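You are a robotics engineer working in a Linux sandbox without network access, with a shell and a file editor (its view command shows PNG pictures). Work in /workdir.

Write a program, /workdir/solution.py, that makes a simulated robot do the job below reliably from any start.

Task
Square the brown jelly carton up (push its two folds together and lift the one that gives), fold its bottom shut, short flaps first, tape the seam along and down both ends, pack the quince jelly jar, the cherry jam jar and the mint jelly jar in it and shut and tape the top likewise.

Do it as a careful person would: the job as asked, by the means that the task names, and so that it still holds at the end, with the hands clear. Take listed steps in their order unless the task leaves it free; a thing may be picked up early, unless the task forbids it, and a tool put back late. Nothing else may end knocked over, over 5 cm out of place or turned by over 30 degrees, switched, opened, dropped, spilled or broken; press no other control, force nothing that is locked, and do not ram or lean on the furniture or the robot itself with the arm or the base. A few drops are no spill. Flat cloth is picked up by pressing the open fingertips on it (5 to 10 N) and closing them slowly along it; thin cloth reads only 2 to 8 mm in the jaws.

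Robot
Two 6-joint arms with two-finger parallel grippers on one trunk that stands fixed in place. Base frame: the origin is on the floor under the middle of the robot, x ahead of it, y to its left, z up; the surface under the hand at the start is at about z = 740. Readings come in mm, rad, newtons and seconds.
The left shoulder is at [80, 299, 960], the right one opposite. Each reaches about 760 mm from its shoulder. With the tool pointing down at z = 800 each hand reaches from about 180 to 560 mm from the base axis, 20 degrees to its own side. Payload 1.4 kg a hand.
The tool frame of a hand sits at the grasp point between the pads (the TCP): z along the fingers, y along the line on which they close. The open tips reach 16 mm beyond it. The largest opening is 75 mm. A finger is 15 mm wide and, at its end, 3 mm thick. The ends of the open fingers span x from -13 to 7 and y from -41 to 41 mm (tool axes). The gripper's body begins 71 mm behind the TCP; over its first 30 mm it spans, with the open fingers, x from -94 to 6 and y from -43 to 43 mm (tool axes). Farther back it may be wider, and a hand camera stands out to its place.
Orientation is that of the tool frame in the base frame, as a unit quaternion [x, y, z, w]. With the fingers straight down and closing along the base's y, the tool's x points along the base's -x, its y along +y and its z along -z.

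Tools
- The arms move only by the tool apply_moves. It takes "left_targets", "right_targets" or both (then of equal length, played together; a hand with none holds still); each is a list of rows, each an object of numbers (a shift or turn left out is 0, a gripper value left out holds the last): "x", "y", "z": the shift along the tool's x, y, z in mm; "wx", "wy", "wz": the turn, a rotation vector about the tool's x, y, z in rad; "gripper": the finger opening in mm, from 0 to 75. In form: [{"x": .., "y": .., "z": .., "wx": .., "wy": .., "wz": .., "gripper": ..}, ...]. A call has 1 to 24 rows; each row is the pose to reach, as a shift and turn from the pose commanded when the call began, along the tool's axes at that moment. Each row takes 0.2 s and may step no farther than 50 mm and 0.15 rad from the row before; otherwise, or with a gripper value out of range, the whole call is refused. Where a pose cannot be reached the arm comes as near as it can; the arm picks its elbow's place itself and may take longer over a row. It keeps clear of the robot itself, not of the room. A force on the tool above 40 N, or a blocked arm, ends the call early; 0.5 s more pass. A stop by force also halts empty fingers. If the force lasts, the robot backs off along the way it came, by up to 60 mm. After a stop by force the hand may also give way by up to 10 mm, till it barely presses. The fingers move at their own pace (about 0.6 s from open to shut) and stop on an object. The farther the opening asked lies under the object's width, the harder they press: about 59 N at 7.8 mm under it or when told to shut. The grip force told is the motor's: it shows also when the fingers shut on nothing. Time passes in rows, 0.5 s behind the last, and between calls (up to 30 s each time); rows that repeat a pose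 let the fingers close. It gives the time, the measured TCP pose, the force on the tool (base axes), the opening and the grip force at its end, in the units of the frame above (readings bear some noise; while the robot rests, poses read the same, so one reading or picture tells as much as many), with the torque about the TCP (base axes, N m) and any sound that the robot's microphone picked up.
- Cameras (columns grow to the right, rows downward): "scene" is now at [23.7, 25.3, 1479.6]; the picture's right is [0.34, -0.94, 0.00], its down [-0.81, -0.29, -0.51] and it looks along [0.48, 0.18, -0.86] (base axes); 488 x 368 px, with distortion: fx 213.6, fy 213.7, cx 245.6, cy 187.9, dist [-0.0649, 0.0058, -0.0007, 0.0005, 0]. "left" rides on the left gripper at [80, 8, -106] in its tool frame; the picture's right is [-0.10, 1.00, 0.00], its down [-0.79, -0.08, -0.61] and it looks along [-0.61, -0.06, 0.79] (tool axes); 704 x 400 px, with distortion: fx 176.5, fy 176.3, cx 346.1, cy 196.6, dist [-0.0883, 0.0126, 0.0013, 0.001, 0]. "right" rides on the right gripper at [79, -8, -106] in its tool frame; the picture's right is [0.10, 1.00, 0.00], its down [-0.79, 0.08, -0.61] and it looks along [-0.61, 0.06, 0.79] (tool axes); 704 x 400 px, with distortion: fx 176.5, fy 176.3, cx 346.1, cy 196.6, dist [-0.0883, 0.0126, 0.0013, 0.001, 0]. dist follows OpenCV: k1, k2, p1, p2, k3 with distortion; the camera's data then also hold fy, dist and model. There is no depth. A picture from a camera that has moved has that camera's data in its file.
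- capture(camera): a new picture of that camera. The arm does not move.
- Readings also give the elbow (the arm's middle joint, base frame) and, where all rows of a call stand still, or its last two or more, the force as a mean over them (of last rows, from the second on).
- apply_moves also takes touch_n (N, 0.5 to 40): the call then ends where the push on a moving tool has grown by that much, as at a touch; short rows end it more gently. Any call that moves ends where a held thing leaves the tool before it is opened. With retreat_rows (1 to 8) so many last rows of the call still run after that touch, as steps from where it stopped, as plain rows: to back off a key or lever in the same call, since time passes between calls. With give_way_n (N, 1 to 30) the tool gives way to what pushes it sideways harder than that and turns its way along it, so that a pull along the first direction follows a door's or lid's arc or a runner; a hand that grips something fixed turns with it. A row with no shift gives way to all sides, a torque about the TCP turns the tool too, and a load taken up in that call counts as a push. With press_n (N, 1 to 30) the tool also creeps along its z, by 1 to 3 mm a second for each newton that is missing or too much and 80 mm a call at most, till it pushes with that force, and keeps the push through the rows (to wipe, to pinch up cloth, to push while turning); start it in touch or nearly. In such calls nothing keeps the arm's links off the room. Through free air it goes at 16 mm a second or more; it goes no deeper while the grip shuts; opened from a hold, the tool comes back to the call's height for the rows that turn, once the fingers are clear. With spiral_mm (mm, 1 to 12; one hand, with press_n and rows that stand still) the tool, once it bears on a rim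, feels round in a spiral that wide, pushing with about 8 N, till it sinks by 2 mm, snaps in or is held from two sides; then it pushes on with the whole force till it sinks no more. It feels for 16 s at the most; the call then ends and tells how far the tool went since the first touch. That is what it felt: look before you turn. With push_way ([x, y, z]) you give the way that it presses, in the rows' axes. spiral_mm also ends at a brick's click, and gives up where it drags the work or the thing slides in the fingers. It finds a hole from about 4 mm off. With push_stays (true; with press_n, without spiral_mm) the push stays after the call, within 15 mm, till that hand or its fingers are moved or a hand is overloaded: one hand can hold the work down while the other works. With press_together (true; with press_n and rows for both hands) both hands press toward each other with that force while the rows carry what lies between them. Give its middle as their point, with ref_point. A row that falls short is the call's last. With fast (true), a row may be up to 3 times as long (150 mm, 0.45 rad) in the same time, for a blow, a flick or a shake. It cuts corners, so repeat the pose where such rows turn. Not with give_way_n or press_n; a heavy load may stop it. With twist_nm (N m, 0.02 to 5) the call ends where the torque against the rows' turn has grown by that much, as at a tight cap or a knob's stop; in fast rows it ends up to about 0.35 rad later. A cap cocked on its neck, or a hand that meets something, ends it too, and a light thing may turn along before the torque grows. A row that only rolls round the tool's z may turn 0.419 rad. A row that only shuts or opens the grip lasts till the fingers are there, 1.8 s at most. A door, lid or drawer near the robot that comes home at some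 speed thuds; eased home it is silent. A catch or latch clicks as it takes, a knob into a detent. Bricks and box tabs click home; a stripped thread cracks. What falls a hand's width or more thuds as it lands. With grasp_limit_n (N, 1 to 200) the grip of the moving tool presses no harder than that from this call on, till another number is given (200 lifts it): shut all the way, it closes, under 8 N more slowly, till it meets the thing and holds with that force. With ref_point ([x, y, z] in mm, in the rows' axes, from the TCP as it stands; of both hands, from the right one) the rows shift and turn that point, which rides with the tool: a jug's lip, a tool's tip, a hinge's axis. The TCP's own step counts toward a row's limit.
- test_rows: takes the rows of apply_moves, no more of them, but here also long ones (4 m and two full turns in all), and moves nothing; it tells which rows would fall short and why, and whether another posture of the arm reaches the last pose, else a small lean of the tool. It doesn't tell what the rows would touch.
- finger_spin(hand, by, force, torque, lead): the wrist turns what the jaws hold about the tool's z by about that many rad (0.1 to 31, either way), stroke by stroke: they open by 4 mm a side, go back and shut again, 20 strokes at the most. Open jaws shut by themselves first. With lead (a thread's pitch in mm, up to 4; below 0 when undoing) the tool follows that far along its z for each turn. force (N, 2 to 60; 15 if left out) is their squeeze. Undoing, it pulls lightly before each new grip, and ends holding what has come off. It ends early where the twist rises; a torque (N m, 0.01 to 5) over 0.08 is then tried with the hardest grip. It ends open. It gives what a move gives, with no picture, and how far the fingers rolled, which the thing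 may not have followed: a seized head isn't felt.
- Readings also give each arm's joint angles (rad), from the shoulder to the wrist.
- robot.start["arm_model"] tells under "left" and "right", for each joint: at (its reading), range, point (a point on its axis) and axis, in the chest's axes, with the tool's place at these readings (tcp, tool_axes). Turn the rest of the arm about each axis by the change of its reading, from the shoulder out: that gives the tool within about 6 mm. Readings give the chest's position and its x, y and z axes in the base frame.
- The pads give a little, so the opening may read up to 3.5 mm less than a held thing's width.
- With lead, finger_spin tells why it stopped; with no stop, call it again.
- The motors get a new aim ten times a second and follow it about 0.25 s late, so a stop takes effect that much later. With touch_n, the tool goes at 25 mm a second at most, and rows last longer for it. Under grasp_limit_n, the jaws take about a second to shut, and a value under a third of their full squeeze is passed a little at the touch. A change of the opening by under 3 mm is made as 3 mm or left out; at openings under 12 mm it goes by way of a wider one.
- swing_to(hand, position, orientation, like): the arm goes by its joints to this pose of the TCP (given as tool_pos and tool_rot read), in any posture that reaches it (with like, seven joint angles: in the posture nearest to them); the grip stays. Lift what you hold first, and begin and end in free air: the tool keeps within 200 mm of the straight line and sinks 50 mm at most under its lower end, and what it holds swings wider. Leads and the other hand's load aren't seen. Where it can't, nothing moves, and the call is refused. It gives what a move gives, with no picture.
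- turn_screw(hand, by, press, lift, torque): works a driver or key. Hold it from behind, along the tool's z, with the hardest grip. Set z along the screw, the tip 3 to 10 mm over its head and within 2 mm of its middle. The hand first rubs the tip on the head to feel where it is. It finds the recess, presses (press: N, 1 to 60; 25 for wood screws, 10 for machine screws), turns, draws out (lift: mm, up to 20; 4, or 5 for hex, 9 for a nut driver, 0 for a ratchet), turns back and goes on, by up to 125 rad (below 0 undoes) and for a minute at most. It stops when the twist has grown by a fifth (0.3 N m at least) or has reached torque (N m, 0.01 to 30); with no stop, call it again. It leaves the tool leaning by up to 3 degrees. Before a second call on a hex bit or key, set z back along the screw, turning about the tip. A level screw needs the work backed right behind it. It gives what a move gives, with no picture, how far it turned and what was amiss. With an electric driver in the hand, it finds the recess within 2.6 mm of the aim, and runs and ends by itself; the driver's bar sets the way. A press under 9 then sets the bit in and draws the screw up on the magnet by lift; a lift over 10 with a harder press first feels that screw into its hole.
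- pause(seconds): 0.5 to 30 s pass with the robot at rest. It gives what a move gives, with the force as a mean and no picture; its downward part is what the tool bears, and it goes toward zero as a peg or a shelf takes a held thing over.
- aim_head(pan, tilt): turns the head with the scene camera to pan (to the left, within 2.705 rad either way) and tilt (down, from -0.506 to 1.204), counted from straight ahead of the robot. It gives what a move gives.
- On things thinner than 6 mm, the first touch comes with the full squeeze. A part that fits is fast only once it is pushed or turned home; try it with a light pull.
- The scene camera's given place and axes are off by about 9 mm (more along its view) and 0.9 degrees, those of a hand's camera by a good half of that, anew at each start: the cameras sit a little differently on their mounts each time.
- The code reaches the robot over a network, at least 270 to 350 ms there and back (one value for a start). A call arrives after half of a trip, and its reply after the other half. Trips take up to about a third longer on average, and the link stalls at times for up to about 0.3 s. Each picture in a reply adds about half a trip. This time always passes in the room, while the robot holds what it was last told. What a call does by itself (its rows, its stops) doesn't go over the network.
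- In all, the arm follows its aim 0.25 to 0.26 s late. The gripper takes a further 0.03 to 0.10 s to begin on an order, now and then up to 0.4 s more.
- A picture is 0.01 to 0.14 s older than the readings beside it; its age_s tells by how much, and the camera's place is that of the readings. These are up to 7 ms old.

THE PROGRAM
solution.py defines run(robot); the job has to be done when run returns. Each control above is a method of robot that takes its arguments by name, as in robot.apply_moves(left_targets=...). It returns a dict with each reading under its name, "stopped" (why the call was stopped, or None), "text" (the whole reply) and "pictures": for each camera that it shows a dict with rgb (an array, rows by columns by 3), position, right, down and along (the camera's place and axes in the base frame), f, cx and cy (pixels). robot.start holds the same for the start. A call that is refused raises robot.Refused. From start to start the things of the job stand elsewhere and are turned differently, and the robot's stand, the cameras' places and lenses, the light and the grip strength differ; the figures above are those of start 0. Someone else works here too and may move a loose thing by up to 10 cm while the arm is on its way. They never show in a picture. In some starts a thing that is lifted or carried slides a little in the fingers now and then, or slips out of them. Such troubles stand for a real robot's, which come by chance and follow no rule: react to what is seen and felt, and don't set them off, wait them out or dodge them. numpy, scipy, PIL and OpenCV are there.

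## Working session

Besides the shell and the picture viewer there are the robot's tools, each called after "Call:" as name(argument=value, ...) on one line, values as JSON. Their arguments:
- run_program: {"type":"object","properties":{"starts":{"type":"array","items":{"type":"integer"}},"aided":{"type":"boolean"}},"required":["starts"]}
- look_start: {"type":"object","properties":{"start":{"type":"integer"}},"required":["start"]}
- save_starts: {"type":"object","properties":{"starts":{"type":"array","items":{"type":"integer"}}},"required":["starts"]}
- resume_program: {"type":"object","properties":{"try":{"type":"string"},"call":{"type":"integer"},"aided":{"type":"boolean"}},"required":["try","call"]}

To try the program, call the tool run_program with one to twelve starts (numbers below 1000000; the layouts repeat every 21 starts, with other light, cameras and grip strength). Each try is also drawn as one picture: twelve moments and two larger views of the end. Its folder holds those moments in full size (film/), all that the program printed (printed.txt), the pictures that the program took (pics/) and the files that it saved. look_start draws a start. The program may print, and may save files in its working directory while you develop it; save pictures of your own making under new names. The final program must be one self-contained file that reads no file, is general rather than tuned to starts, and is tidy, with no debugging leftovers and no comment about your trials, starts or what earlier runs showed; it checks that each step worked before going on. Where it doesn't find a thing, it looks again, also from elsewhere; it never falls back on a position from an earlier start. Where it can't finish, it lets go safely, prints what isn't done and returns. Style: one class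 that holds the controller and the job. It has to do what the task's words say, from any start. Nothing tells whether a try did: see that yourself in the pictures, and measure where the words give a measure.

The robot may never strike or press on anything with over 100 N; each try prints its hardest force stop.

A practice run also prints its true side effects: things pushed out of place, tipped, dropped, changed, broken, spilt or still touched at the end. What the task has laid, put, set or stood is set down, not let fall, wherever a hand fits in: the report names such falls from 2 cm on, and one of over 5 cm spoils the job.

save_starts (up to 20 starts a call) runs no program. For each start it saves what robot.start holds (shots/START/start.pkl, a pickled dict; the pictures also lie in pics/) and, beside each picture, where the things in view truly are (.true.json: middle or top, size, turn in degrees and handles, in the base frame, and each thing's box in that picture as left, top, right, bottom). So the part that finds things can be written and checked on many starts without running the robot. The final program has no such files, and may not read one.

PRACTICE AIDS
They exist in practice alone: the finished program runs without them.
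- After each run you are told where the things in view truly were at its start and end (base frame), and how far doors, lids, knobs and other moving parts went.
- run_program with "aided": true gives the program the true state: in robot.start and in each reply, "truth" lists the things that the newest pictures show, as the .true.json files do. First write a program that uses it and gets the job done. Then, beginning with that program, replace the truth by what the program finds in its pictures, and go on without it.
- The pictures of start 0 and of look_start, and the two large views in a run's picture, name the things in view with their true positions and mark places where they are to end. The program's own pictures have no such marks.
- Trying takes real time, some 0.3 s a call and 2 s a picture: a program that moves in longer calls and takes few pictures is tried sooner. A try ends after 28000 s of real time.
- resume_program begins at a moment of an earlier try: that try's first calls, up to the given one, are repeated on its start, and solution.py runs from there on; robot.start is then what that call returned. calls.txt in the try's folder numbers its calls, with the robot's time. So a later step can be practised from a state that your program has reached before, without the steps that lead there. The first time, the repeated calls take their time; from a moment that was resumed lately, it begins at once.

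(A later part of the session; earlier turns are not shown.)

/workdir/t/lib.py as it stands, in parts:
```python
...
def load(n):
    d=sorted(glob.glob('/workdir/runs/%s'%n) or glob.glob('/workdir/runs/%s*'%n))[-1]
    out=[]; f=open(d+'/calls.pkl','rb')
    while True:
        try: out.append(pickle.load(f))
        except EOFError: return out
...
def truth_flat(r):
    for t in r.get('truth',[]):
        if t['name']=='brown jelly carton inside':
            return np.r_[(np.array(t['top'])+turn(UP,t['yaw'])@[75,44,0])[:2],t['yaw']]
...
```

View /workdir/start0/pics/000_scene.png

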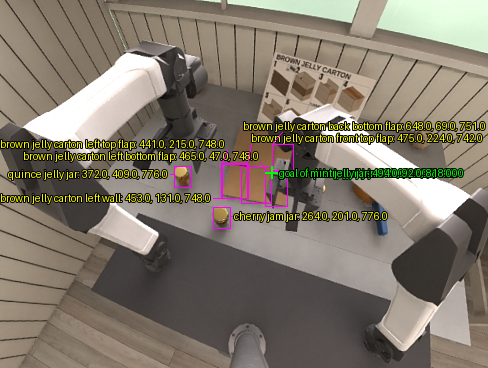

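```bash
cd /workdir; cat > t/t10.py <<'EOF'
exec(open('/workdir/t/lib.py').read())
L={}
for k in range(21):
    T={}
    for cam in('scene','left','right'):
        try:
            for t in json.load(open('/workdir/shots/%d/pics/000_%s.true.json'%(k,cam)))['things']: T[t['name']]=t
        except Exception as e: pass
    fl=truth_flat({'truth':list(T.values())})
    print(k,'flat',None if fl is None else fl.round(),*['%s%s'%(n.split()[0][:4] if 'jar' in n else n[-7:],t['centre'][:2])+('' if 'jar' in n else '%d'%t['yaw']) for n,t in sorted(T.items()) if 'carton' not in n or 'leaf' in n])
print([n for n in T]); print(open('/workdir/shots/6/pics/000_scene.true.json').read()[:300])
EOF
python3 t/t10.py; ls shots; sed -n '/^def run/,$p' runs/006_start6/solution.py; cat runs/061_start6/log.txt | cut -c1-170 | head -90
```

```text
0 flat [562. 146.   8.] cher[264.0, 201.0] mint[477.0, -93.0] quin[372.0, 409.0]
1 flat [ 520. -213.  -90.] cher[571.0, 134.0] mint[349.0, -183.0] quin[481.0, 163.0]
2 flat [505. 133. -62.] cher[430.0, 440.0] mint[641.0, -50.0] quin[328.0, 112.0]
3 flat [ 514. -206.  -83.] cher[556.0, 61.0] mint[435.0, -468.0] quin[329.0, -117.0]
4 flat [ 489.   81. -124.] cher[486.0, 344.0] mint[514.0, -170.0] quin[346.0, 211.0]
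5 flat [ 456.   50. -110.] cher[568.0, 309.0] mint[321.0, -145.0] quin[434.0, 376.0]
6 flat [ 460.  -47. -104.] ape gun[539.0, -406.0]10 cher[635.0, -6.0] mint[336.0, -267.0] quin[517.0, 249.0]
7 flat [507. -39. -58.] cher[666.0, 246.0] mint[383.0, -269.0] quin[488.0, 300.0]
8 flat [ 427.  -94. -112.] cher[639.0, 112.0] mint[588.0, -303.0] quin[499.0, 202.0]
9 flat [ 511. -286. -127.] cher[308.0, -180.0] mint[299.0, -549.0] quin[501.0, 48.0]
10 flat [537. 142. -62.] cher[517.0, 378.0] mint[451.0, -70.0] quin[367.0, 50.0]
11 flat [ 502. -254. -152.] ape gun[306.0, -527.0]-35 cher[689.0, -18.0] mint[401.0, -95.0] quin[514.0, -2.0]
12 flat [452. -10. 163.] cher[544.0, 261.0] mint[490.0, -302.0] quin[760.0, 237.0]
13 flat [ 466.  105. -126.] cher[479.0, 371.0] mint[362.0, -189.0] quin[332.0, 233.0]
14 flat [ 336.    7. -179.] ape gun[539.0, -406.0]10 cher[392.0, 242.0] mint[393.0, -243.0] quin[594.0, 201.0]
15 flat [ 493. -230.  -96.] cher[512.0, 142.0] mint[268.0, -332.0] quin[607.0, 189.0]
16 flat [455. 112. 179.] cher[648.0, 319.0] mint[526.0, -114.0] quin[440.0, 344.0]
17 flat [516. -36. -94.] ape gun[539.0, -406.0]10 cher[695.0, 165.0] mint[485.0, -277.0] quin[378.0, 227.0]
18 flat [ 469. -110.  -75.] cher[465.0, 223.0] mint[316.0, -172.0] quin[640.0, 177.0]
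19 flat [ 511. -127. -117.] cher[671.0, 142.0] mint[293.0, -161.0] quin[526.0, 181.0]
20 flat None
[]
{"time_s": 0.0, "things": [{"name": "quince jelly jar", "centre": [517.0, 249.0, 776.0], "size": [54.0, 54.0, 72.0], "yaw": 7.0, "tilt": 0, "foot_top_z": [740.0, 812.0]}, {"name": "brown jelly carton inside", "top": [435.0, 36.0, 818.0], "size": [208.0, 138.0], "yaw": -104.0}, {"name": "cherry jam j
0
1
10
11
12
13
14
15
16
17
18
19
2
3
4
5
6
7
8
9
def run(robot):
    c=Base(robot); rng=np.random.default_rng(1)
    down=frame([0,0,-1],[0,1,0])
    park={'left':np.array([280,480,1000.]),'right':np.array([280,-480,1000.])}
    c.path({h:[(park[h],down,None)] for h in park})
    c.r.aim_head(pan=0,tilt=1.0); c.look('scene')
    T=c.truth; ins=T['inside']; o=np.array(ins['top'])+rot([0,0,1],ins['yaw'])@[75,44,-70]
    for h,s in(('left',1),('right',-1)):
        k=0
        while k<26:
            p=np.array([rng.uniform(250,600),s*rng.uniform(-100,350),rng.uniform(880,1060)])
            R=Rot.random(random_state=rng).as_matrix()
            q,m=ik(h,p,R)
            cam=p+R@[80,0,-106]; v=R.T@unit(o-cam)
            ang=np.degrees(np.arctan2(-v[0],v[2]))
            if m<0.1 or R[2,2]>-0.1 or abs(v[1])>0.6 or not -10<ang<(10 if abs(v[1])<.4 else 45) or cam[2]<920: continue
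            q0=ik(h,*c.cmd[h])[0]; ok=True
            for t in np.linspace(0,1,15):
                pp,RR,L=fk(h,q0+(q-q0)*t,True)
                pts=np.array([pp,L[3],L[2],pp+RR@[80,0,-106],pp+RR@[-94,0,-80]])
                if pts[:,2].min()<870 or pts[:,0].min()<190 or pts[:,0].max()>720 or (s*pts[:,1]).min()<-200: ok=False
            if not ok: continue
            c.joint(h,p,R); c.r.pause(seconds=0.5); c.look(h); k+=1
        c.move(h,c.cmd[h][0]+[0,0,0]); c.joint(h,park[h],down)
[451.   7. 792.] 148 bt=-1 ft=-0 lt=96 rt=104 [396.  75. 835.] [ 2.1 -1.7 19.2] [340. -78. 901.] [-0.3 -0.8  0.7]
r a 7 r 58 al -2 Fn 5.4 Ft 1.2 N 0.4 T -0.5 [450.   7. 792.] 148 bt=-1 ft=7 lt=96 rt=104 [396.  73. 836.] [ 3.4 -0.1 19.2] [368. -27. 901.] [-2.9 -4.3  1.9]
r a 13 r 53 al -3 Fn 7.1 Ft 0.2 N 0.8 T 0.3 [450.   7. 792.] 148 bt=-1 ft=13 lt=96 rt=104 [397.  73. 836.] [ 4.5  1.4 19.3] [370. -22. 895.] [-3.6 -5.8  2.2]
r a 24 r 52 al -2 Fn 9.3 Ft -0.8 N 1.1 T 1.2 [450.   7. 792.] 148 bt=-1 ft=22 lt=96 rt=104 [397.  73. 836.] [ 4.4  1.2 19.2] [376. -15. 892.] [-4.5 -7.4  3.4]
r a 36 r 52 al -2 Fn 10.5 Ft -2.0 N 1.3 T 1.2 [450.   7. 792.] 148 bt=-1 ft=34 lt=96 rt=104 [395.  74. 835.] [ 4.   1.  19.1] [381.  -6. 887.] [-4.9 -8.1  4.9]
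r a 49 r 52 al -2 Fn 10.9 Ft -2.3 N 1.4 T 1.2 [450.   7. 792.] 148 bt=-1 ft=48 lt=96 rt=104 [396.  74. 836.] [ 3.8  0.4 19.2] [386.   1. 880.] [-4.6 -7.5  6.9]
r a 62 r 52 al -3 Fn 10.4 Ft -2.5 N 1.3 T 1.2 [450.   7. 792.] 148 bt=-1 ft=63 lt=96 rt=104 [395.  74. 835.] [ 3.4 -0.2 19. ] [389.   8. 870.] [-3.8 -6.   8. ]
r a 76 r 52 al -3 Fn 9.6 Ft -2.4 N 0.9 T 1.2 [450.   7. 792.] 148 bt=-1 ft=78 lt=96 rt=104 [396.  74. 835.] [ 2.9 -0.9 19.1] [392.  12. 859.] [-2.7 -4.2  8.6]
r a 87 r 52 al -3 Fn 9.5 Ft -3.0 N 0.5 T 1.2 [450.   7. 792.] 148 bt=-1 ft=90 lt=96 rt=104 [396.  76. 834.] [ 2.6 -1.5 18.8] [393.  14. 849.] [-2.1 -3.2  9.2]
SAVE first call 305
[450.   7. 792.] 148 bt=-1 ft=90 lt=96 rt=90 [490. 137. 900.] [ 0.4 -0.   0.1] [390.  16. 847.] [-0.3  0.1 20.1]
l a 10 r 54 al 2 Fn 2.8 Ft 0.3 N -0.4 T 0.5 [450.   7. 792.] 148 bt=8 ft=90 lt=96 rt=90 [457.  87. 896.] [0.1 3.2 0.7] [390.  15. 847.] [-1.2 -1.8 20. ]
l a 16 r 54 al 2 Fn 6.0 Ft 0.4 N -0.5 T 0.5 [450.   7. 792.] 148 bt=13 ft=90 lt=96 rt=90 [454.  83. 895.] [1.5 5.8 2.1] [390.  16. 847.] [-2.  -3.1 19.8]
l a 26 r 53 al 1 Fn 7.9 Ft 0.3 N -0.5 T 0.7 [450.   7. 792.] 148 bt=24 ft=90 lt=96 rt=90 [450.  75. 892.] [2.2 6.8 3.7] [391.  16. 847.] [-1.8 -2.9 19.7]
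l a 37 r 53 al 1 Fn 7.8 Ft -0.6 N -0.4 T 0.8 [450.   7. 792.] 148 bt=36 ft=90 lt=96 rt=90 [445.  67. 887.] [3.  5.7 4.3] [391.  16. 847.] [-1.8 -2.8 19.9]
l a 46 r 53 al 0 Fn 9.3 Ft -0.8 N 0.3 T 1.1 [450.   7. 792.] 148 bt=46 ft=90 lt=96 rt=90 [442.  62. 883.] [2.  6.5 6.6] [391.  15. 847.] [-1.3 -2.2 19.7]
l a 75 r 63 al 11 Fn 5.8 Ft -0.3 N -2.0 T -0.3 [450.   7. 792.] 148 bt=76 ft=90 lt=96 rt=90 [421.  47. 864.] [2.3 2.1 4.9] [392.  13. 848.] [-0.1 -1.  15.2]
l a 79 r 57 al 6 Fn 6.2 Ft 0.8 N -2.9 T -0.9 [450.   8. 792.] 148 bt=81 ft=90 lt=96 rt=90 [427.  48. 858.] [-0.7  1.5  6.2] [393.  18. 850.] [0.8 0.9 8.1]
l a 80 r 49 al -3 Fn 6.2 Ft -0.1 N -2.2 T 0.2 [450.   8. 792.] 148 bt=83 ft=90 lt=96 rt=90 [439.  50. 854.] [-0.3  0.9  6.1] [393.  18. 849.] [0.8 0.9 8.1]
[450.   8. 792.] 148 bt=90 ft=90 lt=96 rt=90 [434.  47. 850.] [-1.   1.7 11.1] [393.  18. 849.] [0.8 0.8 8.2]
[450.   8. 792.] 148 bt=86 ft=90 lt=96 rt=90 [423.  48. 853.] [-2.3  4.  16.2] [386.  19. 849.] [-1.1 -0.3 10.2]
[450.   8. 792.] 148 bt=90 ft=90 lt=96 rt=90 [413.  37. 850.] [ 1.3 -0.6 11. ] [318. -89. 950.] [ 1.   1.6 -1.6]
[450.   8. 792.] 148 bt=90 ft=90 lt=96 rt=90 [410.  36. 848.] [ 0.4 -0.5 16.9] [318. -88. 950.] [ 1.   1.8 -1.7]
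SAVE held call 323
  ROLLER [ 471. -311.  880.] X [0.17 0.99 0.01] F [ 0.2  0.6 -0.1] g 22.0 ctr [ 397. -441.  879.] [397.0, -443.0, 876.0] ('h', array([ 398., -536.,  878.]), [398.0, -538.
  ROLLER [589. -72. 805.] X [ 0.02  0.01 -1.  ] F [-0.2 -0.2  1. ] g 22.0 ctr [ 630. -100.  947.] [631.0, -100.0, 950.0] ('h', array([ 613.,  -92., 1040.]), [614.0, -92.0
  CARTON [450.   8. 792.] X [-0.85  0.52 -0.  ] Y [0. 0. 1.] open 87.4 bt=90 ft=90 lt=96 rt=90
SAVE gun call 332
#333 cmd -150 -60 -8 0 0 | al -149 up -54 lat -5 th -8  Fd 0.1 Fz 0.4 Fl -0.4 off 0 0 0 [450.   8. 792.] bt=90 ft=90
#334 cmd -140 -60 -8 0 0 | al -141 up -65 lat 2 th -8  Fd 0.1 Fz -0.1 Fl -0.1 off -1 -3 3 [450.   8. 792.] bt=90 ft=90
#335 cmd -132 -60 -8 0 0 | al -134 up -59 lat -1 th -8  Fd -0.0 Fz 0.2 Fl -0.2 off 0 -1 2 [450.   8. 792.] bt=90 ft=90
#336 cmd -125 -60 -8 1 0 | al -125 up -60 lat -1 th -8  Fd -0.9 Fz 0.2 Fl -0.3 off 1 -1 2 [450.   8. 792.] bt=90 ft=90
   !! None ['heard: rip']
#337 cmd -125 -60 -8 5 0 | al -123 up -60 lat -1 th -8  Fd -4.8 Fz 0.1 Fl -0.4 off 1 -1 2 [450.   8. 792.] bt=90 ft=90
   !! None ['heard: snap, rip']
#338 cmd -125 -35 -8 5 0 | al -123 up -39 lat -0 th -8  Fd -4.7 Fz -0.6 Fl -0.8 off 1 -1 2 [450.   8. 792.] bt=90 ft=90
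   !! None ['heard: rip']
#339 cmd -125 -8 -8 5 0 | al -122 up -11 lat -0 th -8  Fd -4.7 Fz -0.6 Fl -0.8 off 1 -1 2 [450.   8. 792.] bt=90 ft=90
#340 cmd -128 -3 -8 0 0 | al -128 up 1 lat -1 th -7  Fd -0.1 Fz 0.6 Fl -0.2 off 1 -1 2 [450.   8. 792.] bt=90 ft=90
#341 cmd -128 18 -6 0 0 | al -127 up 17 lat -0 th -6  Fd 0.2 Fz 0.1 Fl -0.2 off 1 -1 2 [450.   8. 792.] bt=90 ft=90
#342 cmd -102 18 0 0 0 | al -100 up 19 lat -1 th -0  Fd 0.2 Fz 0.1 Fl -0.4 off 1 -1 2 [450.   8. 792.] bt=90 ft=90
#343 cmd -102 13 0 0 -1 | al -102 up 11 lat 3 th -0  Fd 0.0 Fz 1.2 Fl 0.3 off 1 -1 2 [450.   8. 792.] bt=90 ft=90
   !! None ['heard: rip']
#344 cmd -102 13 0 0 -5 | al -102 up 11 lat 4 th -0  Fd -0.1 Fz 5.0 Fl 0.2 off 1 -1 2 [450.   8. 792.] bt=90 ft=90
   !! None ['heard: rip']
#345 cmd -75 13 2 0 -5 | al -82 up 11 lat 2 th 3  Fd -0.4 Fz 4.7 Fl -0.2 off 1 -1 2 [450.   8. 792.] bt=90 ft=90
   !! None ['heard: rip']
#346 cmd -48 13 5 0 -5 | al -54 up 11 lat 3 th 6  Fd -0.3 Fz 4.8 Fl 0.0 off 1 -1 2 [450.   8. 792.] bt=90 ft=90
SAVE side call 347
   !! None ['heard: rip']
#348 cmd -20 13 12 0 -5 | al -23 up 11 lat 4 th 12  Fd -0.3 Fz 4.9 Fl 0.0 off 1 -1 2 [450.   8. 792.] bt=90 ft=90
   !! None ['heard: rip, rip']
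#349 cmd 10 13 22 0 -5 | al 8 up 10 lat 5 th 22  Fd -0.3 Fz 4.5 Fl -0.4 off 1 -1 2 [450.   8. 792.] bt=90 ft=90
   !! None ['heard: rip, rip']
#350 cmd 50 13 35 0 -5 | al 51 up 10 lat 7 th 35  Fd 0.5 Fz 5.7 Fl 1.0 off 1 -1 2 [450.   8. 792.] bt=90 ft=90
   !! None ['heard: rip, rip']
#351 cmd 85 13 46 0 -5 | al 84 up 10 lat 8 th 46  Fd 0.4 Fz 5.1 Fl 0.8 off 1 -1 2 [450.   8. 792.] bt=90 ft=90
   !! None ['heard: rip']
#352 cmd 106 13 52 0 -5 | al 106 up 10 lat 9 th 52  Fd 0.7 Fz 5.2 Fl 1.2 off 1 -1 2 [450.   8. 792.] bt=90 ft=90
SAVE edge call 352
#353 cmd 110 17 54 0 0 | al 114 up 19 lat 1 th 54  Fd 0.7 Fz 0.6 Fl 0.4 off 1 -1 2 [450.   8. 792.] bt=90 ft=90
#354 cmd 133 15 54 0 0 | al 136 up 18 lat -0 th 53  Fd 0.5 Fz 0.6 Fl 0.2 off 1 -1 2 [450.   8. 792.] bt=90 ft=90
#355 cmd 133 -14 54 0 0 | al 136 up -9 lat -1 th 53  Fd 1.2 Fz 1.4 Fl 0.8 off -0 -3 2 [450.   8. 792.] bt=90 ft=90
#356 cmd 125 -14 54 -1 0 | al 123 up -13 lat 3 th 54  Fd 2.1 Fz 1.6 Fl 1.2 off -2 -6 3 [450.   8. 792.] bt=90 ft=90
   !! None ['heard: rip']
#358 cmd 125 -14 54 -5 0 | al 122 up -13 lat 4 th 54  Fd 6.0 Fz 1.5 Fl 1.1 off -2 -6 3 [450.   8. 792.] bt=90 ft=90
   !! None ['heard: rip']
#359 cmd 125 -38 54 -5 0 | al 123 up -35 lat 3 th 54  Fd 6.4 Fz 2.0 Fl 1.4 off -2 -6 3 [450.   8. 792.] bt=90 ft=90
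   !! None ['heard: rip, snap, rip']
#360 cmd 125 -62 54 -5 0 | al 123 up -59 lat 2 th 54  Fd 6.2 Fz 2.0 Fl 1.1 off -2 -6 3 [450.   8. 792.] bt=90 ft=90
SAVE down call 360
#361 cmd 125 -62 46 -5 0 | al 122 up -62 lat 1 th 47  Fd 5.7 Fz 1.8 Fl 1.0 off -2 -6 3 [450.   8. 792.] bt=90 ft=90
   !! None ['heard: snap']
#362 cmd 125 -62 40 -5 0 | al 123 up -62 lat 0 th 41  Fd 5.5 Fz 1.9 Fl 0.9 off -2 -6 3 [450.   8. 792.] bt=90 ft=90
#363 cmd 125 -62 34 -5 0 | al 125 up -60 lat -3 th 35  Fd 5.9 Fz 2.9 Fl 1.8 off -2 -6 3 [450.   8. 792.] bt=90 ft=90
#364 cmd 125 -62 28 -5 0 | al 128 up -53 lat -11 th 28  Fd 5.9 Fz 3.3 Fl 1.6 off -2 -6 3 [450.   8. 792.] bt=90 ft=90
#365 cmd 150 -62 30 0 0 | al 152 up -61 lat -1 th 29  Fd 1.2 Fz 2.6 Fl 2.1 off -2 -6 3 [450.   8. 792.] bt=90 ft=90
#366 cmd 170 -40 30 0 0 | al 170 up -45 lat -0 th 30  Fd 0.1 Fz 0.0 Fl -0.2 off -2 -6 3 [450.   8. 792.] bt=90 ft=90
#367 cmd 170 30 30 0 0 | al 171 up 26 lat -0 th 30  Fd 0.2 Fz 0.4 Fl 0.3 off -2 -6 3 [450.   8. 792.] bt=90 ft=90
#368 cmd 170 80 30 0 0 | al 171 up 76 lat -1 th 30  Fd 0.1 Fz 0.2 Fl -0.0 off -2 -6 3 [450.   8. 792.] bt=90 ft=90
   !! None ['right hand out of reach, approached as far as the arm can: row 1 (row 1: the arm would meet the other arm; short by 37.0 mm and 0.035 rad)']
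  CARTON [450.   8. 792.] X [-0.85  0.52 -0.  ] Y [0. 0. 1.] open 87.4 bt=90 ft=90 lt=96 rt=90
   !! None ['left hand out of reach, approached as far as the arm can: row 1 (row 1: the arm would meet the other arm; short by 33.0 mm and 0.122 rad)']
  CARTON [450.   8. 792.] X [-0.85  0.52 -0.  ] Y [0. 0. 1.] open 87.4 bt=90 ft=90 lt=96 rt=90
SAVE taped call 372
```

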